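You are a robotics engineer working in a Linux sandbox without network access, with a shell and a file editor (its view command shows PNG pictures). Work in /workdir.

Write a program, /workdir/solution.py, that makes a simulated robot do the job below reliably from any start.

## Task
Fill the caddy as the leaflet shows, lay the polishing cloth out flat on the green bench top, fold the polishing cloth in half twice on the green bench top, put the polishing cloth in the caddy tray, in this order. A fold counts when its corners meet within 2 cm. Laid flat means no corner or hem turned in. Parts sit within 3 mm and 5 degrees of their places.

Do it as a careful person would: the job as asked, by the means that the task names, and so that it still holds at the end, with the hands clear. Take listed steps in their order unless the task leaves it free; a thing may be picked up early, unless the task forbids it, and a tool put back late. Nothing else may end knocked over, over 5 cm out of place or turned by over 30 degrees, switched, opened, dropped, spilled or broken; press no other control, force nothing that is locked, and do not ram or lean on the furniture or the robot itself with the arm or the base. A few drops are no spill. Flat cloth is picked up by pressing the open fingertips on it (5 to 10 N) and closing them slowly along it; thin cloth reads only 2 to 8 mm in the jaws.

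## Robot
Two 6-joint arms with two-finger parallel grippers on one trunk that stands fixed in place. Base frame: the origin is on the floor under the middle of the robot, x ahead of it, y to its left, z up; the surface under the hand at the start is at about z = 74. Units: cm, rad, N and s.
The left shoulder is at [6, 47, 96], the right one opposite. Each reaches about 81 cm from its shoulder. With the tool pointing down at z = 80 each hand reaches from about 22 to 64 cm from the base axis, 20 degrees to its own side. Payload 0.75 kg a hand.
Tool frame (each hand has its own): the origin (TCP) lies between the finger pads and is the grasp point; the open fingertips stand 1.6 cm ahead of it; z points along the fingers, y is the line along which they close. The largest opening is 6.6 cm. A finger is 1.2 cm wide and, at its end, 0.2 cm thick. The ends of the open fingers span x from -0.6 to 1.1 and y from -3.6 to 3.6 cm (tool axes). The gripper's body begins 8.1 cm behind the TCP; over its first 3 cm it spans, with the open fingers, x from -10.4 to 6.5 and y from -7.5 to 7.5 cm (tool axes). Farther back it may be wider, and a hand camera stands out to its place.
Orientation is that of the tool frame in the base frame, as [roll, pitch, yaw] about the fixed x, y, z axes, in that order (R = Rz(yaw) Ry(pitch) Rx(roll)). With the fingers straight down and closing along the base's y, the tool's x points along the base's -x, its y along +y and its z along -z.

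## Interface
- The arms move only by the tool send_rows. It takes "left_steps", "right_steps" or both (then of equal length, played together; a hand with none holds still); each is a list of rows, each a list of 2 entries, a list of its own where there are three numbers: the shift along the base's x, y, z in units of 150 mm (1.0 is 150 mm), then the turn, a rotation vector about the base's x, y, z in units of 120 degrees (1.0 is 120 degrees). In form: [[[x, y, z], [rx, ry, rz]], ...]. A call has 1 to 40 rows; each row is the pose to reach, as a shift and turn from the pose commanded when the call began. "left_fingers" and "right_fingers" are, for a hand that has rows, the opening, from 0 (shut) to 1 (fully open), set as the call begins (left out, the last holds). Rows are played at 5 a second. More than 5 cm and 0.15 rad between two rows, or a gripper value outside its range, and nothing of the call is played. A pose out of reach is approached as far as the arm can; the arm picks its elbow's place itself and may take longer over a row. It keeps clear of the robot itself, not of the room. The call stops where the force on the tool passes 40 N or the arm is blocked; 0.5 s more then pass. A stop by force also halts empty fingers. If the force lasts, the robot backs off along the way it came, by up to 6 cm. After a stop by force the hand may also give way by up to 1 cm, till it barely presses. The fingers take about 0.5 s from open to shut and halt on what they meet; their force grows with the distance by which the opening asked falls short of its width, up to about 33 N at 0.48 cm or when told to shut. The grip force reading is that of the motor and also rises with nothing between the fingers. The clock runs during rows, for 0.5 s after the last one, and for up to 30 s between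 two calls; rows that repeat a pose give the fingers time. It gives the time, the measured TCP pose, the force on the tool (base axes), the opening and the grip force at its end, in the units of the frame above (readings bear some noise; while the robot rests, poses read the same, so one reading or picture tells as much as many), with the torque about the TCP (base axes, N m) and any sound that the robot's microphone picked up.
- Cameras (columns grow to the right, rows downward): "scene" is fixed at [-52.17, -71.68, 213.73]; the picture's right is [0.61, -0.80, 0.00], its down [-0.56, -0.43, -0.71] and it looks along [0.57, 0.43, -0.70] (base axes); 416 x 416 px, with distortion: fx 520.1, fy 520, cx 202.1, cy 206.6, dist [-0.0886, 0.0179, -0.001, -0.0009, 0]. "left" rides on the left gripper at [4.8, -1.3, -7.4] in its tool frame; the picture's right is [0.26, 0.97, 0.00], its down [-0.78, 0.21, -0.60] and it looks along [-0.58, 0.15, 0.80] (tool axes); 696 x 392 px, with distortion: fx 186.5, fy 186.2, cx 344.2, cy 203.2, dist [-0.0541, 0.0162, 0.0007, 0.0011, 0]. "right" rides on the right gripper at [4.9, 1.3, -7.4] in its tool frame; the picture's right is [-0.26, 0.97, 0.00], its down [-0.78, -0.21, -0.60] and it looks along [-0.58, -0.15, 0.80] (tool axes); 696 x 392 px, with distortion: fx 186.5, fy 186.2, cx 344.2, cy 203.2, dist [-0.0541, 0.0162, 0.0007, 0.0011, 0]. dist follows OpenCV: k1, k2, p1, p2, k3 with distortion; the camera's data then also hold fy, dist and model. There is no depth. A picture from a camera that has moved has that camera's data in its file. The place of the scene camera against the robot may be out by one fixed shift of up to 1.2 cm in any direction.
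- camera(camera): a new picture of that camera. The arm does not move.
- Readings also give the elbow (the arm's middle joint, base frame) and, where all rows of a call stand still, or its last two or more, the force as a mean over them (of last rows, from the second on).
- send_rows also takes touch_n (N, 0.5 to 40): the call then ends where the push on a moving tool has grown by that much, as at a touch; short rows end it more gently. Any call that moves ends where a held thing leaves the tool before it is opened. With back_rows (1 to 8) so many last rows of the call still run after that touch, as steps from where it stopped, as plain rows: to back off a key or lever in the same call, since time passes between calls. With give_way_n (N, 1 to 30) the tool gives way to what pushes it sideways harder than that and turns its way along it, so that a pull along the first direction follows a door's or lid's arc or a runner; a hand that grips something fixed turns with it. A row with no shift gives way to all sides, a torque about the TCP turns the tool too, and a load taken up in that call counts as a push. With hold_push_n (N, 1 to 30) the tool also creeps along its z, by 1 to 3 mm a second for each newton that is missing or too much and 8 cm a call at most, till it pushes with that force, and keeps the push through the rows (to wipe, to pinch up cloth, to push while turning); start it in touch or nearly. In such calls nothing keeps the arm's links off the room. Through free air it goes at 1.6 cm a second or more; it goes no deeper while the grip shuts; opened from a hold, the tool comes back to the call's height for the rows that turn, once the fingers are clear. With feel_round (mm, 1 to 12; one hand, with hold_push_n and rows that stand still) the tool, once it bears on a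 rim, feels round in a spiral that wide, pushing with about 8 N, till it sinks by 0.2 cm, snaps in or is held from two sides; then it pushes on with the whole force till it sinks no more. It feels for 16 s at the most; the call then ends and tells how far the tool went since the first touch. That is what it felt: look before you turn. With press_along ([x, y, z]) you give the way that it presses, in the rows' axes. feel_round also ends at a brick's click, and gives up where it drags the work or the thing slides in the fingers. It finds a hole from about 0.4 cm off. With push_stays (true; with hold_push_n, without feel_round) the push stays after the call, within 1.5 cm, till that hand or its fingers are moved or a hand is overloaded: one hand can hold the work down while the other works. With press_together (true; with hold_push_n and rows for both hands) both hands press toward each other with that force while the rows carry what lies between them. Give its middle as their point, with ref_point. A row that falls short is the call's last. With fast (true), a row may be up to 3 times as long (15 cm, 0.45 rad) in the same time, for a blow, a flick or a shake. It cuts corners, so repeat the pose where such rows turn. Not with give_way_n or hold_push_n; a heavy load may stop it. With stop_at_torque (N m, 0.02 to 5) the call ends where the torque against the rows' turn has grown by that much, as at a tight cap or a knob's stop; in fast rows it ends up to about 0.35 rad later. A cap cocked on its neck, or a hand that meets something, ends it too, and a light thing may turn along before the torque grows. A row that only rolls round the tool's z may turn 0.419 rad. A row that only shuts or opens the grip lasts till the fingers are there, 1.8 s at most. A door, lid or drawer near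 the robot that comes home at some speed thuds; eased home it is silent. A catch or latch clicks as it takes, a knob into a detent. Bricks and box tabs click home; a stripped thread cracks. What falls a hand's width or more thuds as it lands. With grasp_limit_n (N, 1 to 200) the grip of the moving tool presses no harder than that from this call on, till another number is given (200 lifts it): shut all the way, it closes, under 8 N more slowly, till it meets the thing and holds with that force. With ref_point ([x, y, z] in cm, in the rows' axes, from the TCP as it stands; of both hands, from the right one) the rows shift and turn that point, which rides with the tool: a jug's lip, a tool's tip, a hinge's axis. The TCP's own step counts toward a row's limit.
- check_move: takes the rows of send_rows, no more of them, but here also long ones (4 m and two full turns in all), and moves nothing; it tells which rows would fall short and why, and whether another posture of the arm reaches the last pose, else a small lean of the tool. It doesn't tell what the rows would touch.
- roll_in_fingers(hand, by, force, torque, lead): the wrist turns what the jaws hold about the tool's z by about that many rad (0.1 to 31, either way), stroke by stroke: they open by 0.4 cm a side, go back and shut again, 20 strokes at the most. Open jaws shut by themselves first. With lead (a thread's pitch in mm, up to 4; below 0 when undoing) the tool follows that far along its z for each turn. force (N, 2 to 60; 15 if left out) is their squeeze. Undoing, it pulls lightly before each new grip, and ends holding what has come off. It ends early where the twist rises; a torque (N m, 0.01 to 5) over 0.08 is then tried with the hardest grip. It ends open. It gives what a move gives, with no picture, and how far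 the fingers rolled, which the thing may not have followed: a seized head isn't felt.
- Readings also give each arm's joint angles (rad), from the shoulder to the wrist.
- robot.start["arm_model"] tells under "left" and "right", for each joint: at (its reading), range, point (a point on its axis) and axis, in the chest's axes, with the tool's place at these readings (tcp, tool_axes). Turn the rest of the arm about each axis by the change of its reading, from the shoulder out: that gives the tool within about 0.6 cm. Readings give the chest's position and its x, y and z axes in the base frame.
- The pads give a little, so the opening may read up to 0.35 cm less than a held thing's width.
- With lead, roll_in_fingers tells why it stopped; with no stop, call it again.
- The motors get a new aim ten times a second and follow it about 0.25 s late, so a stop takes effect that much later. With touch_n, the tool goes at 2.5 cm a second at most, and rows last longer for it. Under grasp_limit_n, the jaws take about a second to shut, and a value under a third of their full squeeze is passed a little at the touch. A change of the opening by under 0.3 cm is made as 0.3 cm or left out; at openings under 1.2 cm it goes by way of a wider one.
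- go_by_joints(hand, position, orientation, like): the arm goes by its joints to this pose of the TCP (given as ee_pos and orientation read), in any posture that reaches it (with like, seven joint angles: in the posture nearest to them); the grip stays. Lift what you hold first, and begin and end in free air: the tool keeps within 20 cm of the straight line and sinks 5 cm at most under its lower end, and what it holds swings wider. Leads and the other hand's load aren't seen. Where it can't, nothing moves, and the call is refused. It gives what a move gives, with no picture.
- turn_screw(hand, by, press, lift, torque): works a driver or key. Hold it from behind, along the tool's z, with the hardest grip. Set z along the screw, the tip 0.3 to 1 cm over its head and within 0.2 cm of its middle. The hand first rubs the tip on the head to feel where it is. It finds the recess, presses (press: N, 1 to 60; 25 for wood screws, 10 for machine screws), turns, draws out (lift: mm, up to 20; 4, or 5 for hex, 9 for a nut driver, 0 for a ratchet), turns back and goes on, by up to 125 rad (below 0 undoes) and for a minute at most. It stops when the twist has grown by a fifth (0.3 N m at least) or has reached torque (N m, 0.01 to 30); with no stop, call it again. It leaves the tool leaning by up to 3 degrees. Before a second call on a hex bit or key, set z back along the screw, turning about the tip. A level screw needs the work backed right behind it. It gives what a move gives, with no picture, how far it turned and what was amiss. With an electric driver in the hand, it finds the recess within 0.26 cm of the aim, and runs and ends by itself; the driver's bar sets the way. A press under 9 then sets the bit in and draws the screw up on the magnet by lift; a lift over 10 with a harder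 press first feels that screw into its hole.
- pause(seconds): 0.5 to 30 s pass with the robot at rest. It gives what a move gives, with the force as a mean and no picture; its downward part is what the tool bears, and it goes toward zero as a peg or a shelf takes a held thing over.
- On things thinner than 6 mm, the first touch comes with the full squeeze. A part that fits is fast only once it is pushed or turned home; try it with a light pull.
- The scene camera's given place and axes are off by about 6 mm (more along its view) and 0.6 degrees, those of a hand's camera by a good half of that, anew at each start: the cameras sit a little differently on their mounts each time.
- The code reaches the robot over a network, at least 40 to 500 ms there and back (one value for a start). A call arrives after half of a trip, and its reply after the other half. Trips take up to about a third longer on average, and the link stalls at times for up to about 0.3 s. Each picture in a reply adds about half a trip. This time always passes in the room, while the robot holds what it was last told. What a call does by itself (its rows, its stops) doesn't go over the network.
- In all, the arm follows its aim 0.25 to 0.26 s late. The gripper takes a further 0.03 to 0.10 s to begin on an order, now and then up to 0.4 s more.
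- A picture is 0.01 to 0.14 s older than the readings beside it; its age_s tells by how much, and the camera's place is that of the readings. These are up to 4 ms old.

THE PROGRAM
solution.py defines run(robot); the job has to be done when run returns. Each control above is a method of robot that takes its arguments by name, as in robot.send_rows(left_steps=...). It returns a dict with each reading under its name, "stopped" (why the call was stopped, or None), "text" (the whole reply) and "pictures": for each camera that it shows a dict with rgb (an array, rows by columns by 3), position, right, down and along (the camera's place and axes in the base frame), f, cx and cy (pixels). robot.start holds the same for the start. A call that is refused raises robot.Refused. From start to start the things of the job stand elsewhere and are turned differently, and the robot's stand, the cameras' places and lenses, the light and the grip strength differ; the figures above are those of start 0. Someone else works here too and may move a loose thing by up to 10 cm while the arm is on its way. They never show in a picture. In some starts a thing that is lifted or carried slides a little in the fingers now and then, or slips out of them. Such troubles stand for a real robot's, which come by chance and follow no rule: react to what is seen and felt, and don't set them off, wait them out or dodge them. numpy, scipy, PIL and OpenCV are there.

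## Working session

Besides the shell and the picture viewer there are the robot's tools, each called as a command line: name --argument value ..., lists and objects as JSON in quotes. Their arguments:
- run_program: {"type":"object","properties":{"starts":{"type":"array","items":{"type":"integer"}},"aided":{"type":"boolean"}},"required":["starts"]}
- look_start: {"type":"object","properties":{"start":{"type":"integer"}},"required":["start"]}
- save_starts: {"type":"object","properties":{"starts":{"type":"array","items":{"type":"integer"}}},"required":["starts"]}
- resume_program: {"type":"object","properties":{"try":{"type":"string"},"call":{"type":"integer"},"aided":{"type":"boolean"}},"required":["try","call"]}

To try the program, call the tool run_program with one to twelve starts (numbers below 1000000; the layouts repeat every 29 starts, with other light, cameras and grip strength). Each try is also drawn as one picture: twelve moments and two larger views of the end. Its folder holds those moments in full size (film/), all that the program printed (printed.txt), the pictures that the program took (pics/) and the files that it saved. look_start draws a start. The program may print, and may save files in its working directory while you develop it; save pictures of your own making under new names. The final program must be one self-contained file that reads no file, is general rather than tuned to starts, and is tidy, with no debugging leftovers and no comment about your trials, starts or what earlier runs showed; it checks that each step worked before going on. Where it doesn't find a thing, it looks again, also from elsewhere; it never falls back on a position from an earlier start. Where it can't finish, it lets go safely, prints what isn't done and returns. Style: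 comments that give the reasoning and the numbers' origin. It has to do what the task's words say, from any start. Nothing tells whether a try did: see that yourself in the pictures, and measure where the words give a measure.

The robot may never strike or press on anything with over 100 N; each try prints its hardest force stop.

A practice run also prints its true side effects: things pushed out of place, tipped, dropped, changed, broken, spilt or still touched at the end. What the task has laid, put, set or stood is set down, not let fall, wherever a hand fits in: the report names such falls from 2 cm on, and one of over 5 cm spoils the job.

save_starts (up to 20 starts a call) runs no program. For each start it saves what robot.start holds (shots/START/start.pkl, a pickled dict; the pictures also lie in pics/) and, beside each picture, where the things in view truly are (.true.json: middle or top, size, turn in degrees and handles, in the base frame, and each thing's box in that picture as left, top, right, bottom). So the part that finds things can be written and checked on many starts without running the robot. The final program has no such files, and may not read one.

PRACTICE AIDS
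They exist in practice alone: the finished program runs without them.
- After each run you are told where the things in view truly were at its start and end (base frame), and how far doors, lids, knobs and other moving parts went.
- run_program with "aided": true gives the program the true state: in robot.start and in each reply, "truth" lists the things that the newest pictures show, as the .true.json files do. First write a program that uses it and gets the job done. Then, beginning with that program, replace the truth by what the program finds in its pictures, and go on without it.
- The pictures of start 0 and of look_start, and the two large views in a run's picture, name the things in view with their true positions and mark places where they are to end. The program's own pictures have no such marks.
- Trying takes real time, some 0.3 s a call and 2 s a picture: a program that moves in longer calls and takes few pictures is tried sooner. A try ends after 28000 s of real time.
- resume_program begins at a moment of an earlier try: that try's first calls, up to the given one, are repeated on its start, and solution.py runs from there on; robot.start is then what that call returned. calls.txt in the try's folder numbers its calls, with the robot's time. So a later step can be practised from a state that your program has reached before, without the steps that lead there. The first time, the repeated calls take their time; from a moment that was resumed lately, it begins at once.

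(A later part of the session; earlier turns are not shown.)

```bash
cd /workdir; head -40 runs/057_start521/log.txt | cut -c1-200; cat tmp/lg.py; python3 tmp/lg.py 057_start521 1 43 | cut -c1-220
```

```text
V {'more': 2.0, 'rise': 0.9, 'back': 0.35, 'lean': 0.3, 'extra': 0.3, 'way': 3.5, 'open': 4.5, 'steep': ((0.15, 1.0), (1, 3.0)), 'steps': ((3.0, 0, 0.35), (2.2, 0, 0.6), (1.3, 0.35, 0.7))}
  front 24.8 0.0 0.0 0.0
LOOK heap 27 68.2 1 0.37 [19.09, 22.6, 24.32, 14.15] 5.75 T[[44.9,-31.5,0.1],[43.8,-40.0,0.6],[62.0,-34.4,0.1],[52.4,-21.2,0.1]] open 0.28 top 79.0
  near [[2.04, 'c0 [-1.9, 3.6]', -57], [2.11, 'c1 [-1.8, -0.2]', 33]] 12.34
  heap c0 [-0.3, 0.7]
   level [-0.28]
   level [-0.46]
   level [-0.09]
  pressed [[[-0.02, -0.08, 2.27], 7.7]]
  shut [[[0.08, -0.08, 2.21], 0.0, 19.2]]
  up [0.0] 81.7 T[[44.9,-31.5,0.1],[43.8,-40.0,0.6],[62.0,-34.4,0.1],[52.4,-21.2,0.1]] open 0.28 top 79.0
TROUBLE open_out the cloth couldn't be pinched up
  front 24.8 0.0 0.0 0.0
LOOK let_go 43 95.9 1 0.36 [23.16, 24.18, 13.73, 18.34] 5.91 T[[44.9,-31.5,0.1],[43.8,-40.0,0.6],[62.0,-34.4,0.1],[52.4,-21.2,0.1]] open 0.28 top 79.0
  near [[2.06, 'c0 [-2.5, 3.5]', -58], [2.62, 'c1 [-2.6, -0.2]', 28]] 12.25
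  heap c0 [-1.1, 0.6]
   level [-0.08]
   level [-0.32]
   level [-0.26]
  pressed [[[-0.03, -0.03, 2.19], 8.7]]
  shut [[[0.06, -0.15, 2.17], 0.0, 19.7]]
  up [0.0] 109.4 T[[44.9,-31.5,0.1],[43.8,-40.0,0.6],[62.0,-34.4,0.1],[52.4,-21.2,0.1]] open 0.28 top 79.0
TROUBLE open_out the cloth couldn't be pinched up
  front 24.8 0.0 0.0 0.0
LOOK let_go 59 123.4 1 0.36 [18.77, 22.99, 24.07, 13.14] 5.68 T[[44.9,-31.5,0.1],[43.8,-40.0,0.6],[62.0,-34.4,0.1],[52.4,-21.2,0.1]] open 0.28 top 79.0
  near [[2.2, 'c0 [-2.4, 3.4]', -57], [2.19, 'c1 [-2.2, -0.2]', 31]] 12.13
  heap c0 [-1.0, 0.5]
   level [-0.19]
   level [-0.9]
   level [0.09]
  pressed [[[0.33, 0.09, 2.23], 3.3]]
  shut [[[0.31, 0.03, 2.14], 0.0, 18.3]]
  up [0.0] 137.0 T[[44.9,-31.5,0.1],[43.8,-40.0,0.6],[62.0,-34.4,0.1],[52.4,-21.2,0.1]] open 0.28 top 79.0
TROUBLE open_out the cloth couldn't be pinched up
  front 24.8 0.0 0.0 0.0
LOOK let_go 75 151.7 1 0.36 [23.22, 24.24, 13.32, 18.57] 5.9 T[[44.9,-31.5,0.1],[43.8,-40.0,0.6],[62.0,-34.4,0.1],[52.4,-21.2,0.1]] open 0.28 top 79.0
  near [[2.31, 'c0 [-2.4, 3.6]', -59], [2.42, 'c1 [-2.5, -0.2]', 28]] 12.3
  heap c0 [-1.0, 0.6]
   level [-0.21]
   level [-0.39]
import sys,pickle,numpy as np
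L=pickle.load(open('/workdir/runs/'+sys.argv[1]+'/log.pkl','rb')); a,b=map(int,sys.argv[2:4])
r=lambda x,n=1:np.round(x,n).tolist()
for d in L[a-1:b]:
    if d['call']=='camera': print(d['n'],'cam',d['args']['camera']); continue
    k=d['args']; C=[t['own_corners'] for t in d.get('truth') or [] if 'polish' in t['name']]
    print(d['n'],round(d['time_s'],1),''.join(s[0].upper()+str(len(k[s+'_steps']))+(f"f{k[s+'_fingers']*6.6:.1f}" if s+'_fingers' in k else '') for s in('left','right') if s+'_steps' in k),'P' if 'hold_push_n' in k else '',
      *[f"{r(d[s+'_ee_pos'])} w{d[s+'_gripper_width']} g{d[s+'_grip_force']}" for s in('left','right')],d['stopped'] or '',str(r(np.array(C[0])-[0,0,74])).replace(' ','') if C else '')
1 4.2 R18  [43.6, 29.8, 102.6] w6.59 g0.0 [35.6, -55.2, 100.2] w6.59 g0.0  [[45.8,-31.4,0.1],[44.7,-39.9,0.6],[62.9,-34.3,0.1],[53.3,-21.1,0.1]]
2 7.0 L10f0.0  [45.3, 20.6, 101.0] w0.0 g19.6 [35.6, -55.1, 100.2] w6.59 g0.1  [[45.8,-31.4,0.1],[44.7,-39.9,0.6],[62.9,-34.3,0.1],[53.3,-21.1,0.1]]
3 cam left
4 10.7 L14f0.0  [38.8, 24.6, 96.9] w0.0 g19.4 [35.5, -55.1, 100.2] w6.59 g0.0  [[45.8,-31.4,0.1],[44.7,-39.9,0.6],[62.9,-34.3,0.1],[53.3,-21.1,0.1]]
5 cam left
6 16.6 L25f0.0  [47.0, 22.0, 92.0] w0.0 g19.5 [35.5, -55.1, 100.2] w6.59 g0.1  [[45.8,-31.4,0.1],[44.7,-39.9,0.6],[62.9,-34.3,0.1],[53.3,-21.1,0.1]]
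7 cam left
8 22.7 L27f0.0  [50.4, 27.8, 95.9] w0.0 g19.1 [35.5, -55.1, 100.2] w6.59 g0.1  [[45.8,-31.4,0.1],[44.7,-39.9,0.6],[62.9,-34.3,0.1],[53.3,-21.1,0.1]]
9 cam left
10 28.7 L26f0.0  [39.3, 14.6, 96.6] w0.0 g18.9 [35.5, -55.2, 100.2] w6.59 g0.0  [[45.8,-31.4,0.1],[44.7,-39.9,0.6],[62.9,-34.3,0.1],[53.3,-21.1,0.1]]
11 cam left
12 32.5 L15  [36.8, 55.4, 100.8] w0.0 g19.2 [35.5, -55.2, 100.3] w6.59 g0.0  [[45.8,-31.4,0.1],[44.7,-39.9,0.6],[62.9,-34.3,0.1],[53.3,-21.1,0.1]]
13 36.7 R18f0.0  [36.7, 55.3, 100.8] w0.0 g18.9 [32.1, -6.0, 99.7] w0.0 g19.1  [[45.8,-31.4,0.1],[44.7,-39.9,0.6],[62.9,-34.3,0.1],[53.3,-21.1,0.1]]
14 cam right
15 41.0 R16f0.0  [36.7, 55.3, 100.8] w0.0 g18.9 [28.9, -1.9, 104.6] w0.0 g19.6  [[45.8,-31.4,0.1],[44.7,-39.9,0.6],[62.9,-34.3,0.1],[53.3,-21.1,0.1]]
16 cam right
17 47.3 R27f0.0  [36.6, 55.3, 100.8] w0.0 g18.6 [33.6, -5.6, 105.1] w0.0 g19.7  [[45.8,-31.4,0.1],[44.7,-39.9,0.6],[62.9,-34.3,0.1],[53.3,-21.1,0.1]]
18 cam right
19 51.4 R15f0.0  [36.6, 55.3, 100.8] w0.0 g19.2 [27.3, -4.3, 97.8] w0.0 g19.8  [[45.8,-31.4,0.1],[44.7,-39.9,0.6],[62.9,-34.3,0.1],[53.3,-21.1,0.1]]
20 cam right
21 55.3 R16f0.0  [36.6, 55.3, 100.8] w0.0 g19.5 [22.1, 3.7, 94.5] w0.0 g19.6  [[45.8,-31.4,0.1],[44.7,-39.9,0.6],[62.9,-34.3,0.1],[53.3,-21.1,0.1]]
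22 cam right
23 61.5 R27f0.0  [36.6, 55.3, 100.8] w0.0 g18.5 [34.2, -2.9, 95.8] w0.0 g20.1  [[45.8,-31.4,0.1],[44.7,-39.9,0.6],[62.9,-34.3,0.1],[53.3,-21.1,0.1]]
24 cam right
25 63.0 L4  [36.8, 55.5, 99.8] w0.0 g18.9 [34.2, -2.9, 95.8] w0.0 g19.4  [[45.8,-31.4,0.1],[44.7,-39.9,0.6],[62.9,-34.3,0.1],[53.3,-21.1,0.1]]
26 68.2 R23f0.0  [36.7, 55.5, 99.7] w0.0 g18.9 [41.8, -31.6, 113.5] w0.0 g19.6  [[45.8,-31.4,0.1],[44.7,-39.9,0.6],[62.9,-34.3,0.1],[53.3,-21.1,0.1]]
27 cam right
28 71.6 R13f5.0  [36.7, 55.5, 99.6] w0.0 g19.3 [41.4, -27.4, 84.6] w4.96 g0.1  [[45.8,-31.4,0.1],[44.7,-39.9,0.6],[62.9,-34.3,0.1],[53.3,-21.1,0.1]]
29 74.0 R9  [36.7, 55.5, 99.6] w0.0 g18.8 [41.3, -27.8, 75.6] w4.79 g0.1  [[45.8,-31.4,0.1],[44.7,-39.9,0.6],[62.9,-34.3,0.1],[53.3,-21.1,0.1]]
30 75.0 R2  [36.7, 55.5, 99.6] w0.0 g18.3 [41.2, -27.7, 75.6] w4.84 g0.0 stopped in row 2 (right hand): the force on the tool passed its limit at 48 N (the readings are from after the stop); the commanded pose is now the
31 76.2 R5  [36.7, 55.5, 99.6] w0.0 g19.0 [41.2, -27.7, 75.6] w4.87 g0.2 stopped in row 4 (right hand): the force on the tool passed its limit at 53 N (the readings are from after the stop); the commanded pose is now the
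32 77.6 R4f5.0 P [36.7, 55.5, 99.6] w0.0 g18.3 [41.3, -27.7, 75.6] w4.84 g0.1  [[45.8,-31.4,0.1],[44.7,-39.9,0.6],[62.9,-34.3,0.1],[53.3,-21.1,0.1]]
33 78.7 R3f5.0 P [36.7, 55.5, 99.6] w0.0 g18.9 [41.2, -27.7, 75.6] w4.91 g0.0  [[45.8,-31.4,0.1],[44.7,-39.9,0.6],[62.9,-34.3,0.1],[53.3,-21.1,0.1]]
34 80.5 R4f0.0 P [36.7, 55.5, 99.6] w0.0 g19.1 [41.3, -27.7, 75.6] w0.0 g19.2  [[45.8,-31.4,0.1],[44.7,-39.9,0.6],[62.9,-34.3,0.1],[53.3,-21.1,0.1]]
35 81.7 R3  [36.7, 55.5, 99.6] w0.0 g18.9 [41.4, -27.7, 75.6] w0.0 g19.2  [[45.8,-31.4,0.1],[44.7,-39.9,0.6],[62.9,-34.3,0.1],[53.3,-21.1,0.1]]
36 83.1 L3f4.0  [36.7, 55.5, 99.6] w4.0 g0.1 [41.4, -27.7, 75.6] w0.0 g19.2  [[45.8,-31.4,0.1],[44.7,-39.9,0.6],[62.9,-34.3,0.1],[53.3,-21.1,0.1]]
37 84.5 L4  [36.8, 55.5, 100.7] w4.0 g0.1 [41.4, -27.7, 75.6] w0.0 g19.4  [[45.8,-31.4,0.1],[44.7,-39.9,0.6],[62.9,-34.3,0.1],[53.3,-21.1,0.1]]
38 85.3 R3f4.0  [36.8, 55.5, 100.7] w4.0 g0.1 [40.0, -27.1, 75.7] w1.75 g0.0 stopped in row 1 (right hand): the force on the tool passed its limit at 52 N (the readings are from after the stop); the commanded pose is now
39 87.3 R7  [36.8, 55.5, 100.7] w4.0 g0.2 [40.2, -26.2, 88.5] w0.67 g0.1  [[45.8,-31.4,0.1],[44.7,-39.9,0.6],[62.9,-34.3,0.1],[53.3,-21.1,0.1]]
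40 91.3 R17  [36.8, 55.5, 100.7] w4.0 g0.0 [36.6, -51.5, 97.3] w0.67 g0.1  [[45.8,-31.4,0.1],[44.7,-39.9,0.6],[62.9,-34.3,0.1],[53.3,-21.1,0.1]]
41 92.7 L4  [36.8, 55.4, 99.1] w4.0 g0.0 [36.6, -51.5, 97.3] w0.67 g0.1  [[45.8,-31.4,0.1],[44.7,-39.9,0.6],[62.9,-34.3,0.1],[53.3,-21.1,0.1]]
42 95.9 R13f0.0  [36.8, 55.4, 99.0] w4.0 g0.0 [47.8, -30.7, 112.1] w0.0 g20.0  [[45.8,-31.4,0.1],[44.7,-39.9,0.6],[62.9,-34.3,0.1],[53.3,-21.1,0.1]]
43 cam right
```

```bash
cd /workdir; cat src/g_work.py src/c_caddy.py
```

```text
# ---------------------------------------------------------------- getting to know the workplace

# Views as the point looked at (from the caddy's middle), the distance, the heading (degrees off
# the bearing from the shoulder), the tilt and the roll. Those of the caddy differ in every joint,
# so that the calibration can tell the joints' errors apart.
CADDY_VIEWS = {
    "left": [((4, 0), 26, 0, 10, 0), ((4, 0), 22, 0, 28, 60), ((8, 0), 17, 0, 20, -70),
             ((4, 0), 22, -69, 25, 0), ((4, 0), 22, 57, 25, 0)],
    "right": [((4, 0), 38, 0, 50, 0), ((4, 0), 34, -17, 48, 60), ((4, 0), 34, 11, 48, -60)]}
BOARD_VIEWS = [((16, 16), 24, 12, 18, 0), ((10, 22), 23, -63, 25, 0), ((-9, 22), 23, -78, 15, 0),
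               ((-9, 22), 23, 90, 20, 0), ((8, 24), 23, 65, 25, 0)]
WIDER_VIEWS = [((14, 38), 24, 30, 22, 0), ((-4, 42), 24, 0, 15, 0), ((-4, 40), 24, -70, 22, 0),
               ((20, 4), 22, 20, 30, 0), ((14, -20), 28, 0, 42, 0), ((-6, -22), 26, 0, 35, 0),
               ((-12, 4), 22, 60, 15, 0)]
ABOVE_ALL = BENCH_Z + 17              # the TCP is clear of every bottle at this height


class Workplace:
    """The rig, and what its cameras have found out about the arms and the bench."""

    def __init__(self, robot):
        self.rig = Rig(robot)
        self.left, self.right = self.rig.arms
        self.scene = None

    def go(self, arm, pose, opening=None, load=None, speed=20.0):
        """Move through free air to the pose; load is the bottle in the hand."""
        balls = hand_balls(max(arm.width, opening or 0))
        if load:
            balls = np.vstack([balls, load.balls()])
        poses = self.scene.route(arm, pose, balls, load) if self.scene else [pose]
        stopped = self.rig.swing(arm, *poses, opening=opening, speed=speed, hold=2)
        if stopped and norm(arm.pose[0] - pose[0]) > 1.5:
            raise Trouble(f"the {arm.name} hand was stopped on its way: {stopped}")

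    def park(self, arm):
        """Bring a hand up and to its own side, out of the other's way."""
        self.go(arm, (arm.shoulder + [30, 8 * arm.side, 4], tool(0.25 * arm.side)))

    def views(self, arm, table):
        """The pictures from those of a table's views that the arm reaches, one at a time."""
        for (dx, dy), distance, turn, tilt, roll in table:
            target = at_height(self.scene.caddy[:2] + [dx, dy], BENCH_Z + 2)
            pose = aimed(target, distance, arm.bearing(target) + np.radians(turn), tilt, roll)
            if arm.reaches(pose):
                self.go(arm, pose, opening=0, speed=24)
                yield self.rig.look(arm)

    def find_caddy(self):
        """The caddy's rough place, from the first pictures and as many more as it takes."""
        pictures = self.rig.robot.start["pictures"]
        views = [View(pictures["scene"])] + [View(pictures[arm.name], arm) for arm in self.rig.arms]
        self.park(self.right)
        for y, enough in ((None, 0.75), (22, 0.55), (5, 0.5), (45, 0.3)):
            if y:
                self.go(self.left, aimed([45, y, BENCH_Z], 30, self.left.bearing([45, y, 0]), 12), opening=0)
                views.append(self.rig.look(self.left))
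            place, score = match_caddy(views)
            if score > enough:
                return place
        raise Trouble("the caddy was not found")

    def get_acquainted(self):
        """Find the caddy, calibrate both arms on it, then find the bottles."""
        self.scene = Scene(self.rig.arms, self.find_caddy())
        calibration = Calibration(self.rig.arms, self.scene.caddy)
        views = self.calibrate(self.left, calibration) + list(self.views(self.left, BOARD_VIEWS))
        self.park(self.left)
        self.calibrate(self.right, calibration)
        self.park(self.right)
        for view in views:
            view.refresh()
        self.find_bottles(views)

    def calibrate(self, arm, calibration):
        views, used = [], 0
        for view in self.views(arm, CADDY_VIEWS[arm.name] * 2):
            views.append(view)
            used += calibration.add(view)
            self.scene.caddy = calibration.place
            if used == len(CADDY_VIEWS[arm.name]):
                break
        if used < 2:
            raise Trouble(f"the {arm.name} camera didn't make out the caddy")
        return views

    def caddy_in(self, view, reaches, spread):
        """The caddy's origin and rotation as this view shows them, and how many edge points fit."""
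        (p, axes), _, count = register(view, self.scene.caddy, reaches, spread, self.scene.known())
        rot = view.pose[1] @ axes.T
        say("  count", count)
        return view.pose[0] - rot @ p, rot, count

    def look_again(self):
        """Find everything anew, after something has turned out not to be where it was."""
        scene = self.scene
        views = list(self.views(self.left, CADDY_VIEWS["left"][:1]))
        scene.caddy = match_caddy(views + [self.rig.look()])[0]
        views += self.views(self.left, CADDY_VIEWS["left"][1:])
        scene.caddy = match_caddy(views)[0]
        for bottle in scene.bottles:
            bottle.base = scene.hole(bottle) if bottle.seated else None
        poses = [self.caddy_in(view, (8, 5, 3, 2.5), (1.0, 0.03)) for view in views]
        places = [[*p[:2], heading(rot[:, 0])] for p, rot, count in poses if count >= 35]
        if not places:
            raise Trouble("the caddy was not found again")
        scene.caddy = np.median(places, axis=0)
        self.find_bottles(views + list(self.views(self.left, BOARD_VIEWS)))

    def find_bottles(self, views):
        """Find the bottles in the views, with more views and farther afield if one is missing."""
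        scene = self.scene
        scene.find_furniture(views)
        for bottle in scene.bottles:
            bottle.base, bottle.axis = scene.hole(bottle), UP
            bottle.seated = bottle.seated and bottle.sits_in_hole(views)
            bottle.base = bottle.base if bottle.seated else None
        for span, least in (((-16, 45), 0.5), ((-42, 60), 0.3)):
            # The white stick is the hardest to tell, so the others are ruled out first.
            missing = sorted((b for b in scene.bottles if b.base is None), key=lambda b: b.colour is None)
            if missing and least < 0.5:
                views = views + list(self.views(self.left, WIDER_VIEWS))
            for bottle in missing:
                if bottle.search(views, np.arange(20, 80, 0.9), scene.caddy[1] + np.arange(*span, 0.9)) < least:
                    bottle.base = None
                else:
                    bottle.straighten()


# ---------------------------------------------------------------- the caddy

# The caddy's own frame: origin under its middle, x from the tray to the block with the holes.
# Its sizes were measured in the hand cameras' pictures.
CADDY_HALF = np.array([15.0, 11.0])
CADDY_TOP, CADDY_FLOOR, CADDY_WALL = 3.2, 0.6, 0.7
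BLOCK_X, HOLE_X, TRAY_X = 6.44, 10.72, -4.0
HOLES = {"oil": (8.62, 1.5), "wax": (3.85, 2.0), "lube": (-0.51, 1.1), "gloss": (-4.57, 1.7),
         "string": (-8.83, 1.3)}      # y and radius, left to right as in the leaflet
BLOOM = 0.37                          # px by which a bright edge spreads in the pictures


def caddy_pose(place):
    """The caddy's frame for its place (x, y, yaw)."""
    return at_height(place, BENCH_Z), rot_z(place[2])


def in_caddy(place, point):
    origin, rot = caddy_pose(place)
    return origin + np.asarray(point, float) @ rot.T


def behind_block(place, eye, points):
    """Which of the points the caddy's block hides from eye."""
    origin, rot = caddy_pose(place)
    eye, way = (eye - origin) @ rot, (points - eye) @ rot + 1e-9
    low = (np.array([BLOCK_X, -CADDY_HALF[1], 0]) - eye) / way
    high = (np.array([*CADDY_HALF, CADDY_TOP]) - eye) / way
    enter = np.minimum(low, high).max(-1)
    return (enter > 0) & (enter < np.minimum(np.maximum(low, high).min(-1), 0.995))


def wood(view):
    return view.hue_near(24, 7) * ramp(view.sat, 0.2, 0.3)


def match_caddy(views, near=None):
    """The rough place of the caddy from its colours seen from above, and how well it matched."""
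    def kinds(view):
        block = view.hue_near(46, 11) * ramp(view.sat, 0.2, 0.28) * ramp(view.sat, 0.75, 0.65)
        return block, wood(view), view.bench()

    def pattern(x, y):
        outside = np.maximum(np.abs(x) - CADDY_HALF[0], np.abs(y) - CADDY_HALF[1])
        hole = np.any([np.hypot(x - HOLE_X, y - at) < r for at, r in HOLES.values()], axis=0)
        return (2.0 * ((outside < 0) & (x > BLOCK_X) & ~hole), (outside < 0) & (x < BLOCK_X),
                (outside > 0.5) & (outside < 2.5))

    xs, ys = np.arange(10, 85, 0.5), np.arange(-30, 75, 0.5)
    yaws = np.radians(np.arange(-45, 46, 3) if near is None else np.degrees(near[2]) + np.arange(-10, 11, 2))
    return match_shape(votes_from_above(views, kinds, xs, ys, BENCH_Z + 2.5), xs, ys, pattern, 21,
                       yaws, near)


def caddy_edges(eye):
    """Points on the caddy's outlines as seen from eye: point, tangent, outward, kind.

    Kinds: 0 the block's top, 1 a hole, 2 the dark wood against the bench.
    """
    rows = []

    def line(a, b, outward, kind):
        a, b = np.array(a, float), np.array(b, float)
        count = int(norm(b - a))
        rows.extend((a + (b - a) * (k + 0.5) / count, unit(b - a), outward, kind)
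                    for k in range(count))

    (x, y), top = CADDY_HALF, CADDY_TOP
    line([x, -y, top], [x, y, top], [1, 0, 0], 0)
    line([BLOCK_X, 1 - y, top], [BLOCK_X, y - 1, top], [-1, 0, 0], 0)
    for side in (1, -1):
        line([BLOCK_X, y * side, top], [x, y * side, top], [0, side, 0], 0)
        z = 0.0 if eye[1] * side > y else top - 0.06      # a wall's foot or its rim is outermost
        line([-x, y * side, z], [BLOCK_X, y * side, z], [0, side, 0], 2)
    z = 0.0 if eye[0] < -x else top - 0.06
    line([-x, -y, z], [-x, y, z], [-1, 0, 0], 2)
    for at, radius in HOLES.values():
        rows.extend(([HOLE_X, at, top] + flat(a) * radius, flat(a + np.pi / 2), -flat(a), 1)
                    for a in np.arange(16) * np.pi / 8)
    return [np.array(column, float) for column in zip(*rows)]


def nudged(pose, change):
    return pose[0] + change[:3], rot_of(change[3:]) @ pose[1]


def register(view, place, reaches, spread, bottles=()):
    """The camera's pose in the caddy's frame, fitted to the caddy's edges in the picture.

    reaches are the search distances in px, round by round; spread is how far (cm, rad) the
    view's own pose may be off. Returns the pose, its covariance and how many edge points fit.
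    """
    origin, rot = caddy_pose(place)
    first = (rot.T @ (view.pose[0] - origin), rot.T @ view.pose[1])
    scale, change = np.repeat(spread, 3), np.zeros(6)
    for reach in reaches:
        pose = nudged(first, change)
        points, tangents, outward, kind = caddy_edges(pose[0])
        pixels, normals = edge_normals(view, points, tangents, outward, pose)
        steps = np.arange(-reach - 3, reach + 3.1, 0.5)
        across = pixels[:, None] + normals[:, None] * steps[:, None]
        colour = sample(view.rgb, across)
        red, green, blue = np.moveaxis(colour, -1, 0)
        wall = (kind == 2)[:, None]
        fall = -2 * gaussian_filter1d(np.where(wall, 2 * (red - green), red + green - blue),
                                      1.5, axis=1, order=1)
        pale = (red > green - 3) & (green > 0.72 * red) & (blue < 0.88 * green) & (red > 90)
        brown, bench = (red > green) & (red > 40), (green > red) & (green > 50)
        allowed = np.where(wall, np.roll(brown, 4, 1) & np.roll(bench, -4, 1), np.roll(pale, 4, 1))
        free = sample(view.free, across) > 0.99
        offset, strength = strongest_peak(
            fall, allowed & np.roll(free, 5, 1) & np.roll(free, -5, 1), steps, reach)
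        # While the search is wide, a hole could be taken for its neighbour.
        use = (strength > 8) & ((kind != 1) | (reach < 7))
        for bottle in bottles:
            use &= ~bottle.hides(in_caddy(place, pose[0]), in_caddy(place, points), 0.3)
        found = pixels + normals * offset[:, None]

        def misfit(c):
            off = ((view.project(points[use], nudged(first, c)) - found[use]) * normals[use]).sum(1)
            return np.r_[off + BLOOM, 0.5 * c / scale]

        fit = least_squares(misfit, change, loss="cauchy", f_scale=max(0.4, reach / 5),
                            x_scale=[1, 1, 1, 0.04, 0.04, 0.04], max_nfev=12)
        change = fit.x
    # Neighbouring edge points err alike, so each counts as no better than 0.5 px.
    return (nudged(first, change), 0.25 * np.linalg.inv(fit.jac.T @ fit.jac + 1e-6 * np.eye(6)),
            int((np.abs(fit.fun[:-6]) < 0.7).sum()))


class Calibration:
    """The arms' reading errors and the caddy's place, fitted together to views of the caddy.

    The readings come from the motors and are off by degrees, mostly at the wrist, and each
    camera sits some millimetres off on its mount; both stay the same during a job.
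    """

    # What is expected, from the robot's description: joint offsets, then the camera's mount.
    EXPECTED = np.r_[np.radians([0.7, 1.0, 1.0, 2.5, 2.5, 2.5]), [0.3] * 3, [0.005] * 3]
    # What no fixed offset explains (play and sag), in cm and rad.
    UNEXPLAINED = np.diag(np.repeat([0.06, 0.002], 3) ** 2)

    def __init__(self, arms, place):
        self.arms, self.place, self.sights = arms, place, []

    def add(self, view):
        """Use one more view; False if the caddy doesn't show well enough in it."""
        known = sum(seen.arm is view.arm for seen, _, _ in self.sights) >= 2
        if known:
            sight = register(view, self.place, (8, 5, 3, 2.5), (1.0, 0.03))
        else:
            rough = match_caddy([view], self.place)[0]
            sight = register(view, rough, (14, 10, 6, 4, 3, 2.5), (2.0, 0.1))
        if sight[2] < 70:
            return False
        weight = np.linalg.cholesky(np.linalg.inv(sight[1] + self.UNEXPLAINED)).T
        self.sights.append((view, sight[0], weight))
        self.solve()
        return True

    def misfit(self, values):
        self.place = values[:3]
        for arm, errors in zip(self.arms, values[3:].reshape(2, 12)):
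            arm.offsets, arm.mount = errors[:6], errors[6:]
        origin, rot = caddy_pose(self.place)
        out = []
        for view, (p, axes), weight in self.sights:
            eye, eye_axes = view.arm.camera(view.q)
            out.append(weight @ np.r_[rot.T @ (eye - origin) - p, vector_of(rot.T @ eye_axes @ axes.T)])
        return np.r_[np.ravel(out), values[3:] / np.tile(self.EXPECTED, 2)]

    def solve(self):
        first = np.concatenate([self.place] + [np.r_[arm.offsets, arm.mount] for arm in self.arms])
        fit = least_squares(self.misfit, first, loss="soft_l1", f_scale=2.5,
                            x_scale=np.r_[1, 1, 0.02, np.tile(self.EXPECTED, 2)], max_nfev=20)
        self.errors = norm(self.misfit(fit.x)[:-24].reshape(-1, 6)) / np.sqrt(6)
        for arm in self.arms:
            arm.goal = arm.pose
```

```bash
cd /workdir; ls runs/057_start521/pics | head -20; ls tmp/*.py | tr '\n' ' '; sed -n 1,163p src/b_view.py
```

```text
000_left.json
000_left.png
000_right.json
000_right.png
000_scene.json
000_scene.png
004_left.json
004_left.png
006_left.json
006_left.png
009_left.json
009_left.png
012_left.json
012_left.png
015_left.json
015_left.png
019_right.json
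019_right.png
021_right.json
021_right.png
tmp/a2.py tmp/a3.py tmp/a4.py tmp/after.py tmp/b1.py tmp/b2.py tmp/b3.py tmp/b4.py tmp/c1.py tmp/c2.py tmp/dev.py tmp/e.py tmp/e10.py tmp/e11.py tmp/e12.py tmp/e13.py tmp/e14.py tmp/e15.py tmp/e16.py tmp/e17.py tmp/e18.py tmp/e19.py tmp/e2.py tmp/e20.py tmp/e21.py tmp/e3.py tmp/e4.py tmp/e5.py tmp/e6.py tmp/e7.py tmp/e8.py tmp/e9.py tmp/f1.py tmp/f2.py tmp/f3.py tmp/g1.py tmp/g2.py tmp/grid.py tmp/h1.py tmp/h2.py tmp/hb.py tmp/j1.py tmp/j2.py tmp/j3.py tmp/j4.py tmp/k1.py tmp/k2.py tmp/k3.py tmp/l1.py tmp/l2.py tmp/last.py tmp/lg.py tmp/ls.py tmp/m1.py tmp/m2.py tmp/mock.py tmp/mock2.py tmp/mock3.py tmp/mock4.py tmp/mock5.py tmp/mock6.py tmp/mock7.py tmp/mock8.py tmp/mockrun.py tmp/mont.py tmp/near.py tmp/p1.py tmp/p2.py tmp/p3.py tmp/p4.py tmp/p5.py tmp/p50.py tmp/p51.py tmp/p60.py tmp/p61.py tmp/p62.py tmp/p63.py tmp/p64.py tmp/p65.py tmp/p66.py tmp/pics.py tmp/plot.py tmp/q1.py tmp/q2.py tmp/r.py tmp/reg0.py tmp/s1.py tmp/s2.py tmp/sm.py tmp/st.py tmp/sub.py tmp/t1.py tmp/tops.py tmp/x.py tmp/y.py tmp/yl.py tmp/yl2.py tmp/yl3.py 

# ---------------------------------------------------------------- pictures

BENCH_GREEN = (0.89, 1.0, 0.85)       # the bench's red, green and blue in an average picture


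def finger_hull(grow=0.0):
    """Corners of one finger in tool axes, with y measured outward from its inner face.

    A wedge with a round hump on the camera's side, triangulated from the hand cameras.
    """
    hump = [(2.0 + 0.9 * np.cos(a), y, -5.1 + 0.9 * np.sin(a))
            for a in np.radians([-40, 0, 30, 60, 90]) for y in (0.0, 2.5)]
    rest = [(x, y, TIP) for x in (-0.6, 0.9) for y in (0.0, 0.25)] + [
        (x, y, z) for x, z in ((-2.0, -5.6), (2.2, -6.6), (0.0, -7.5)) for y in (0.0, 2.6)]
    corners = np.array(hump + rest)
    return corners + grow * np.sign(corners - [0.2, 0.1, -3.0])


def colours_of(rgb):
    """Hue in degrees, saturation from 0 to 1 and value from 0 to 255, with the cast taken out.

    The bench is in every picture, so its green serves as the reference for the white balance.
    """
    smooth = cv2.GaussianBlur(rgb, (0, 0), 0.7)
    hue, sat, val = cv2.split(cv2.cvtColor(smooth, cv2.COLOR_RGB2HSV))
    bench = (hue > 62) & (hue < 170) & (sat > 0.08) & (sat < 0.3) & (val > 90) & (val < 240)
    if bench.sum() > 3000:
        smooth *= np.median(smooth[bench][:, 1:2] / smooth[bench], axis=0) * np.float32(BENCH_GREEN)
    return cv2.split(cv2.cvtColor(smooth, cv2.COLOR_RGB2HSV))


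def ramp(values, zero, one):
    return np.clip((values - zero) / (one - zero), 0, 1)


class View:
    """One picture, and where its camera truly was as far as the calibration knows."""

    def __init__(self, picture, arm=None):
        self.rgb = np.asarray(picture["rgb"], np.float32)
        self.size = np.array(self.rgb.shape[1::-1])
        self.focal = np.array([picture["f"], picture.get("fy", picture["f"])], float)
        self.centre = np.array([picture["cx"], picture["cy"]], float)
        self.dist = np.array(picture.get("dist", np.zeros(5)), float)
        self.arm = arm
        self.pose = given_pose(picture)
        self.hue, self.sat, self.val = colours_of(self.rgb)
        self.cache = {}
        self.free = np.ones(self.rgb.shape[:2], np.float32)      # 0 where the fingers hide things
        if arm:
            self.q, self.width = arm.q.copy(), arm.width
            self.refresh()

    def refresh(self):
        """Take up the arm's present calibration."""
        self.pose = self.arm.camera(self.q)
        p, rot = self.arm.forward(self.q + self.arm.offsets)
        self.free[:], self.cache = 1, {}
        for side in (1, -1):
            corners = p + ((finger_hull(0.12) + [0, self.width / 2, 0]) * [1, side, 1]) @ rot.T
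            # Points along the edges too, as the corners next to the lens leave the picture.
            shares = np.linspace(0, 1, 12)[:, None, None, None]
            pixels = self.project(corners * shares + corners[:, None] * (1 - shares), spread=20)
            pixels = pixels[pixels[..., 0] > -9e3]
            cv2.fillConvexPoly(self.free, cv2.convexHull(pixels.astype(np.int32)), 0)

    def project(self, points, pose=None, spread=6.0):
        """Pixels of points; far outside for those behind the camera or beyond its lens model."""
        p, rot = pose or self.pose
        c = (np.asarray(points, float) - p) @ rot
        x, y = np.moveaxis(c[..., :2] / np.maximum(c[..., 2:], 1e-3), -1, 0)
        r2 = x * x + y * y
        k1, k2, p1, p2, _ = self.dist
        gain = 1 + k1 * np.minimum(r2, 6) + k2 * np.minimum(r2, 6) ** 2
        pixels = np.stack([x * gain + 2 * p1 * x * y + p2 * (r2 + 2 * x * x),
                           y * gain + 2 * p2 * x * y + p1 * (r2 + 2 * y * y)], -1)
        pixels = pixels * self.focal + self.centre
        pixels[(r2 > spread) | (c[..., 2] < 0.3)] = -1e4
        return pixels

    def rays(self, pixels):
        pixels = np.asarray(pixels, float)
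        lens = np.array([[self.focal[0], 0, self.centre[0]], [0, self.focal[1], self.centre[1]],
                         [0, 0, 1]])
        xy = cv2.undistortPointsIter(pixels.reshape(-1, 1, 2), lens, self.dist, None, None,
                                     (3, 30, 1e-6)).reshape(-1, 2)
        return unit(np.c_[xy, np.ones(len(xy))] @ self.pose[1].T).reshape(*pixels.shape[:-1], 3)

    def on_level(self, pixels, z):
        """Where the pixels' rays meet the level z."""
        rays = self.rays(pixels)
        return self.pose[0] + rays * ((z - self.pose[0][2]) / np.minimum(rays[..., 2:], -1e-3))

    def hue_near(self, hue, within):
        """1 for pixels within so many degrees of a hue, falling to 0 at half as many again."""
        return ramp(np.abs(wrap(self.hue - hue, 360)), 1.5 * within, within)

    def bench(self):
        return self.hue_near(108, 36) * ramp(self.sat, 0.05, 0.09) * ramp(self.sat, 0.38, 0.3)


def sample(image, pixels):
    """The image at these pixels, interpolated; 0 outside it."""
    flat_list = np.asarray(pixels, np.float32).reshape(-1, 2)
    padded = np.vstack([flat_list, np.zeros((-len(flat_list) % 256 or 256, 2), np.float32)])
    values = cv2.remap(image, padded.reshape(-1, 256, 2), None, cv2.INTER_LINEAR)
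    tail = image.shape[2:]
    return values.reshape(-1, *tail)[:len(flat_list)].reshape(*np.shape(pixels)[:-1], *tail)


def grid(xs, ys, z):
    return np.stack(np.broadcast_arrays(xs[:, None], ys[None, :], z), -1)


def edge_normals(view, points, tangents, outward, pose=None):
    """Pixels of points on an outline, and the outward unit normals there in the picture."""
    pixels = view.project(points, pose)
    along = unit(view.project(points + 0.05 * tangents, pose) - pixels)
    normals = np.c_[-along[:, 1], along[:, 0]]
    flip = np.sign(((view.project(points + 0.05 * outward, pose) - pixels) * normals).sum(1))
    return pixels, normals * flip[:, None]


def strongest_peak(strength, allowed, steps, reach):
    """For each row, the offset and height of the best peak within reach, nearer ones favoured."""
    peak = (strength >= np.roll(strength, 1, 1)) & (strength >= np.roll(strength, -1, 1))
    score = np.where(peak & allowed & (np.abs(steps) <= reach),
                     strength * np.exp(-0.5 * (steps / reach) ** 2), 0)
    rows, i = np.arange(len(score)), np.clip(score.argmax(1), 1, len(steps) - 2)
    before, at, after = (strength[rows, i + k] for k in (-1, 0, 1))
    fine = 0.5 * (before - after) / np.minimum(before - 2 * at + after, -1e-6)
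    return steps[i] + np.clip(fine, -1, 1) * (steps[1] - steps[0]), score[rows, i]


def match_shape(votes, xs, ys, pattern, reach, yaws, near=None):
    """The place (x, y, yaw) where a shape fits best into maps of votes, and its mean vote.

    pattern(x, y) gives a weight map for each map of votes, in the shape's own frame, out to
    reach cm. With near, only places within 5 cm of it count.
    """
    cells = np.arange(-reach, reach + 0.01, xs[1] - xs[0])
    best = (None, -np.inf)
    for yaw in yaws:
        weights = pattern(*np.moveaxis(grid(cells, cells, 0.0) @ rot_z(yaw), -1, 0)[:2])
        score = sum(cv2.filter2D(v, -1, w.astype(np.float32), borderType=cv2.BORDER_CONSTANT)
                    for v, w in zip(votes, weights)) / sum(w.sum() for w in weights)
        if near is not None:
            score[np.hypot(xs[:, None] - near[0], ys - near[1]) > 5] = -np.inf
        i, j = np.unravel_index(score.argmax(), score.shape)
        if score[i, j] > best[1]:
            best = (np.array([xs[i], ys[j], yaw]), score[i, j])
    return best


def votes_from_above(views, kinds, xs, ys, z):
    """For each kind of colour, a map of the level z: +1 for each view that shows it, else -1."""
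    total = 0
    for view in views:
        maps = (2 * np.dstack(kinds(view)) - 1) * (view.free * (view.val > 35))[..., None]
        total = total + sample(maps.astype(np.float32), view.project(grid(xs, ys, z)))
    return cv2.split(total)
```

```bash
cd /workdir; cat src/a_geom.py
```

```text
import re
from contextlib import suppress
from itertools import product

import cv2
import numpy as np
from scipy.ndimage import gaussian_filter, gaussian_filter1d
from scipy.optimize import least_squares
from scipy.spatial.transform import Rotation

# Lengths are in cm and angles in rad unless a name or a comment says degrees.

BENCH_Z = 74.0                        # the bench top, from the robot's description
UP = np.array([0.0, 0.0, 1.0])


class Trouble(Exception):
    """A step that could not be done, with the reason."""


# ---------------------------------------------------------------- geometry

def rot_x(a):
    c, s = np.cos(a), np.sin(a)
    return np.array([[1, 0, 0], [0, c, -s], [0, s, c]])


def rot_y(a):
    c, s = np.cos(a), np.sin(a)
    return np.array([[c, 0, s], [0, 1, 0], [-s, 0, c]])


def rot_z(a):
    c, s = np.cos(a), np.sin(a)
    return np.array([[c, -s, 0], [s, c, 0], [0, 0, 1]])


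def rot_of(vector):
    return cv2.Rodrigues(np.asarray(vector, float))[0]


def vector_of(rot):
    return Rotation.from_matrix(rot).as_rotvec()


def wrap(a, period=2 * np.pi):
    return (a + period / 2) % period - period / 2


def norm(v):
    return np.linalg.norm(v, axis=-1)


def unit(v):
    v = np.asarray(v, float)
    return v / (norm(v)[..., None] + 1e-12)


def heading(v):
    return np.arctan2(v[1], v[0])


def flat(angle):
    """The level unit vector with this heading."""
    return np.array([np.cos(angle), np.sin(angle), 0.0])


def at_height(p, z):
    return np.array([p[0], p[1], z], float)


def turn_onto(a, b):
    """The least rotation that takes the unit vector a to b."""
    return rot_of(unit(np.cross(a, b)) * np.arctan2(norm(np.cross(a, b)), a @ b))


def frame_of(axis):
    """A rotation that takes the upward direction to the axis and keeps y level."""
    return rot_z(heading(axis)) @ rot_y(np.arccos(np.clip(axis[2], -1, 1)))


def tool(yaw, tilt=0.0, roll=0.0):
    """Fingers down, raised by tilt toward the heading yaw, then rolled about themselves.

    Without roll the jaws close level and across that heading, and the camera is behind them.
    """
    return rot_z(yaw) @ rot_y(-tilt) @ np.diag([-1.0, 1.0, -1.0]) @ rot_z(roll)


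def aimed(target, distance, yaw, tilt, roll=0.0):
    """The tool pose that points at the target, which the camera then sees clear of the fingers."""
    rot = tool(yaw, np.radians(tilt), np.radians(roll))
    return np.asarray(target, float) - rot[:, 2] * distance, rot


def lifted(pose, height):
    return pose[0] + UP * height, pose[1]


def blend(a, b, t):
    """The pose (position, rotation) a share t of the way from a to b."""
    return a[0] + (b[0] - a[0]) * t, rot_of(vector_of(b[1] @ a[1].T) * t) @ a[1]


def short_rows(first, rows):
    """Rows of one pose for each hand, cut to the 5 cm and 0.15 rad that a row may be long."""
    out = []
    for before, row in zip([first, *rows], rows):
        count = 1 + max(int(max(norm(b[0] - a[0]) / 4.9, norm(vector_of(b[1] @ a[1].T)) / 0.147))
                        for a, b in zip(before, row))
        out += [[blend(a, b, (k + 1) / count) for a, b in zip(before, row)] for k in range(count)]
    return out


def given_pose(picture):
    """A camera's position and axes (right, down, along) as its picture gives them."""
    axes = np.array([picture["right"], picture["down"], picture["along"]], float).T
    return np.array(picture["position"], float), Rotation.from_matrix(axes).as_matrix()


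def eased(count):
    """Shares of a way for count rows: slow at both ends, so the soft joints don't overshoot."""
    speed = np.minimum(1.0, np.minimum(np.arange(1, count + 1) / 2, np.arange(count, 0, -1) / 3))
    return np.cumsum(speed) / speed.sum()


# ---------------------------------------------------------------- arms

# Link lengths as robot.start["arm_model"] gives them.
UPPER_ARM = np.array([5.955, 0.0, 30.0])
FOREARM, WRIST_TO_TCP = 30.0, 20.0
LINK_TO_TOOL = np.array([[0.0, 0.0, 1.0], [0.0, 1.0, 0.0], [-1.0, 0.0, 0.0]])
TIP = 1.6                             # the fingertips stand this far ahead of the TCP
MAX_OPENING = 6.6
# Half the width of each joint's friction band: how far the command must lead before it moves.
FRICTION = np.radians([0.11, 0.9, 0.43, 0.15, 0.15, 0.12])


class Arm:
    """One arm: its kinematics, its state and the corrections found for its readings."""

    def __init__(self, name, start):
        self.name = name
        self.side = 1.0 if name == "left" else -1.0
        model = start["arm_model"][name]
        self.shoulder = np.array(start["chest position"]) + model["point"][1]
        self.limits = np.delete(np.array(model["range"]), 2, axis=0)    # the third is a dummy
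        self.offsets = np.zeros(6)    # true joint angles less the read ones
        self.mount = np.zeros(6)      # shift and turn of the camera on its mount (tool axes)
        self.friction = FRICTION.copy()
        self.lead = np.zeros(6)       # the side of its friction band on which each joint rests
        self.read(start)
        self.command = self.forward(self.q)
        self.goal = self.pose
        (p, rot), (eye, axes) = self.pose, given_pose(start["pictures"][name])
        self.eye = (rot.T @ (eye - p), rot.T @ axes)      # the camera's given place on the tool

    def links(self, q):
        """Elbow, wrist, TCP and the tool's rotation at the joint angles q."""
        turn = -self.side
        rot = rot_z(turn * q[0]) @ rot_y(q[1])
        elbow = self.shoulder + rot @ UPPER_ARM
        rot = rot @ rot_y(q[2] - np.pi / 2)
        wrist = elbow + rot[:, 0] * FOREARM
        rot = rot @ rot_x(turn * q[3]) @ rot_y(q[4]) @ rot_x(turn * q[5])
        return elbow, wrist, wrist + rot[:, 0] * WRIST_TO_TCP, rot @ LINK_TO_TOOL

    def forward(self, q):
        return self.links(q)[2:]

    def camera(self, q):
        """The true pose of the hand's camera at the joint readings q."""
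        p, rot = self.forward(q + self.offsets)
        return p + rot @ (self.eye[0] + self.mount[:3]), rot @ rot_of(self.mount[3:]) @ self.eye[1]

    def inverse(self, pose, like=None):
        """Joint angles for a pose, elbow up and the wrist nearest to like; None out of reach."""
        turn = -self.side
        w = pose[0] - pose[1][:, 2] * WRIST_TO_TCP - self.shoulder
        out, upper = np.hypot(w[0], w[1]), norm(UPPER_ARM)
        cosine = (upper ** 2 + w @ w - FOREARM ** 2) / (2 * upper * norm(w))
        if abs(cosine) > 1:
            return None
        rise = np.arctan2(w[2], out) + np.arccos(cosine)
        fore = np.arctan2(w[2] - upper * np.sin(rise), out - upper * np.cos(rise))
        q1 = np.pi / 2 - np.arctan2(UPPER_ARM[0], UPPER_ARM[2]) - rise
        m = (rot_z(heading(w)) @ rot_y(-fore)).T @ pose[1] @ LINK_TO_TOOL.T
        q = np.array([turn * heading(w), q1, np.pi / 2 - fore - q1,
                      turn * np.arctan2(m[1, 0], -m[2, 0]), np.arccos(np.clip(m[0, 0], -1, 1)),
                      turn * np.arctan2(m[0, 1], m[0, 2])])
        flipped = np.r_[q[:3], wrap(q[3] + np.pi), -q[4], wrap(q[5] + np.pi)]
        if like is None:              # the forearm rolled as little as possible
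            return q if abs(q[3]) <= np.pi / 2 else flipped
        return min((q, flipped), key=lambda c: np.abs(c - like).sum())

    def within_limits(self, q):
        """Whether joint angles keep 1 cm from the stretched arm, and a margin to the limits."""
        return q[2] > 0.55 and np.all(q > self.limits[:, 0] + 0.1) and np.all(q < self.limits[:, 1] - 0.1)

    def reaches(self, pose, like=None):
        q = self.inverse(pose, like)
        return q is not None and self.within_limits(q)

    def read(self, reply):
        value = lambda key: reply[self.name + "_" + key]
        self.q = np.delete(np.array(value("joint angles")), 2)
        # The pose is read more finely than the angles are, so the angles are refined from it.
        fine = self.inverse((np.array(value("ee_pos")),
                             Rotation.from_euler("xyz", value("orientation")).as_matrix()), self.q)
        if fine is not None and np.abs(fine - self.q).max() < 0.006:
            self.q = fine
        self.width = value("gripper_width")
        self.grip = value("grip_force")
        self.force = np.array(value("force"))

    @property
    def angles(self):
        return self.q + self.offsets

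    @property
    def pose(self):
        """Where the tool truly is, as far as the calibration knows."""
        return self.forward(self.angles)

    def bearing(self, point):
        return heading(point - self.shoulder)

    def line(self, *poses, speed=15.0):
        """Joint angles, one set a row, for straight moves through the poses at speed cm/s."""
        poses = [self.goal, *poses]
        spans = [max(norm(b[0] - a[0]) / (speed / 5), norm(vector_of(b[1] @ a[1].T)) / 0.11, 1e-6)
                 for a, b in zip(poses, poses[1:])]
        ends = np.r_[0, np.cumsum(spans)]
        path = []
        for t in eased(int(np.ceil(ends[-1] + 1.5)) if ends[-1] > 0.3 else 1) * ends[-1]:
            i = min(np.searchsorted(ends, t, "right"), len(spans)) - 1
            path.append(blend(poses[i], poses[i + 1], (t - ends[i]) / spans[i]))
        return self.follow(path)

    def follow(self, poses):
        path, q = [], self.angles
        for pose in poses:
            q = self.inverse(pose, q)
            if q is None:
                raise Trouble(f"the {self.name} hand can't reach {np.round(pose[0])}")
            path.append(q)
        return path

    def swing(self, *poses, speed=18.0):
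        """Like line, but straight in the joints: safe through the wrist's singular posture."""
        qs = [self.angles] + [self.inverse(pose) for pose in poses]
        if any(q is None for q in qs):
            raise Trouble(f"the {self.name} hand can't reach {np.round(poses[-1][0])}")
        dense = np.vstack([np.linspace(a, b, 20)[:-1] for a, b in zip(qs, qs[1:])] + [qs[-1]])
        way = [self.forward(q) for q in dense]
        ends = np.r_[0, np.cumsum([max(norm(b[0] - a[0]) / (speed / 5), np.abs(dq).max() / 0.2,
                                       norm(vector_of(b[1] @ a[1].T)) / 0.11, 1e-6)
                                   for a, b, dq in zip(way, way[1:], np.diff(dense, axis=0))])]
        shares = eased(int(np.ceil(ends[-1] + 1.5))) * ends[-1]
        return list(np.array([np.interp(shares, ends, column) for column in dense.T]).T)

    def commands(self, path):
        """The poses to command for a path: each joint is led by its friction band."""
        out, before = [], self.angles
        for q in path:
            moving = np.abs(q - before) > 4e-4
            self.lead = np.where(moving, np.sign(q - before), self.lead)
            before = np.where(moving, q, before)
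            out.append(self.forward(q - self.offsets + self.friction * self.lead))
        return out

    def resync(self):
        """Take the command to be what it must be if the arm rests freely where it is read."""
        self.command = self.forward(self.q + self.friction * self.lead)


class Rig:
    """The robot's calls, in true poses."""

    def __init__(self, robot):
        self.robot = robot
        self.left, self.right = Arm("left", robot.start), Arm("right", robot.start)
        self.arms = (self.left, self.right)

    def send(self, **options):
        """Send rows, take in the readings and return the reply."""
        try:
            reply = self.robot.send_rows(**options)
        except self.robot.Refused as refusal:
            raise Trouble(f"the robot refused a move: {refusal}") from refusal
        for arm in self.arms:
            arm.read(reply)
        return reply

    def play(self, paths, opening=None, hold=0, free=True, **options):
        """Play {arm: path} together and return why the robot stopped, or None.

        opening is {arm: cm}; hold repeats the last row; free=False says that the hand may
        lean on something, so that where it rests tells nothing about its command.
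        """
        count, columns = max(len(path) for path in paths.values()), []
        for arm, path in paths.items():
            path = np.array([arm.angles, *path])
            shares = np.linspace(0, len(path) - 1, count + 1)[1:]
            path = np.array([np.interp(shares, np.arange(len(path)), c) for c in path.T]).T
            columns.append(arm.commands(path))
            arm.goal = arm.forward(path[-1])
        rows = list(zip(*columns))
        rows += rows[-1:] * hold
        for arm, cm in (opening or {}).items():
            options[arm.name + "_fingers"] = float(np.clip(cm / MAX_OPENING, 0, 1))
        stopped, shortfalls = None, 0
        while rows and not stopped:
            rows = short_rows([arm.command for arm in paths], rows)
            for arm, chunk in zip(paths, zip(*rows[:40])):
                (p0, rot0), arm.command = arm.command, chunk[-1]
                options[arm.name + "_steps"] = [
                    [((p - p0) / 15).tolist(), (vector_of(rot @ rot0.T) / np.radians(120)).tolist()]
                    for p, rot in chunk]
            reply = self.send(**options)
            # Near the straight wrist a row may fall short, which ends its call; the way is taken
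            # up from there.
            stopped, short = reply["stopped"], re.search(r"out of reach.*?row (\d+)", reply["text"])
            rows = rows[int(short[1]) if short else 40:]
            if short:
                say("  short", self.robot.n, reply["text"][short.end():].split("\n")[0], [a.q for a in paths])
                shortfalls += 1
                stopped = stopped or ("out of reach" if shortfalls > 3 or not rows else None)
                for arm in paths:
                    arm.resync()
        for arm in paths:
            if free or stopped:
                arm.resync()
            if stopped:
                arm.goal = arm.pose
        return stopped

    def look(self, arm=None):
        """A new picture from an arm's camera, or from the scene camera."""
        name = arm.name if arm else "scene"
        return View(self.robot.camera(camera=name)["pictures"][name], arm)

    def move(self, arm, *poses, speed=15.0, opening=None, **options):
        return self.play({arm: arm.line(*poses, speed=speed)},
                         None if opening is None else {arm: opening}, **options)

    def swing(self, arm, *poses, speed=18.0, opening=None, **options):
        return self.play({arm: arm.swing(*poses, speed=speed)},
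                         None if opening is None else {arm: opening}, **options)

    def jaws(self, arm, opening, rows=3):
        """Open or shut the jaws with the command left as it is."""
        self.send(**{arm.name + "_steps": [[[0, 0, 0], [0, 0, 0]]] * rows,
                     arm.name + "_fingers": float(np.clip(opening / MAX_OPENING, 0, 1))})

    def settle(self, arm, pose, tolerance=0.1, tries=4):
        """Correct the last millimetres, in free air, till the tool is at the pose."""
        for _ in range(tries):
            now = arm.pose
            if norm(now[0] - pose[0]) + 8 * norm(vector_of(now[1] @ pose[1].T)) < tolerance:
                break
            before, aim, lead = arm.angles, arm.follow([pose])[0], arm.lead
            aim = np.where(np.abs(aim - before) > 0.001, aim, before)
            if self.play({arm: [aim]}, hold=1):
                break
            # A joint that turned round and went too far has less friction than was thought.
            over = (arm.angles - aim) * arm.lead * (arm.lead == -lead)
            arm.friction = np.clip(arm.friction - 0.3 * over, 0.2 * FRICTION, 1.4 * FRICTION)
            arm.resync()
        arm.goal = pose

    def shut(self, arm):
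        """Shut the jaws and wait till they have come to rest."""
        self.jaws(arm, 0)
        for _ in range(8):
            before = arm.width
            self.jaws(arm, 0, rows=2)
            if before - arm.width < 0.03 and arm.grip > 6:
                break
```

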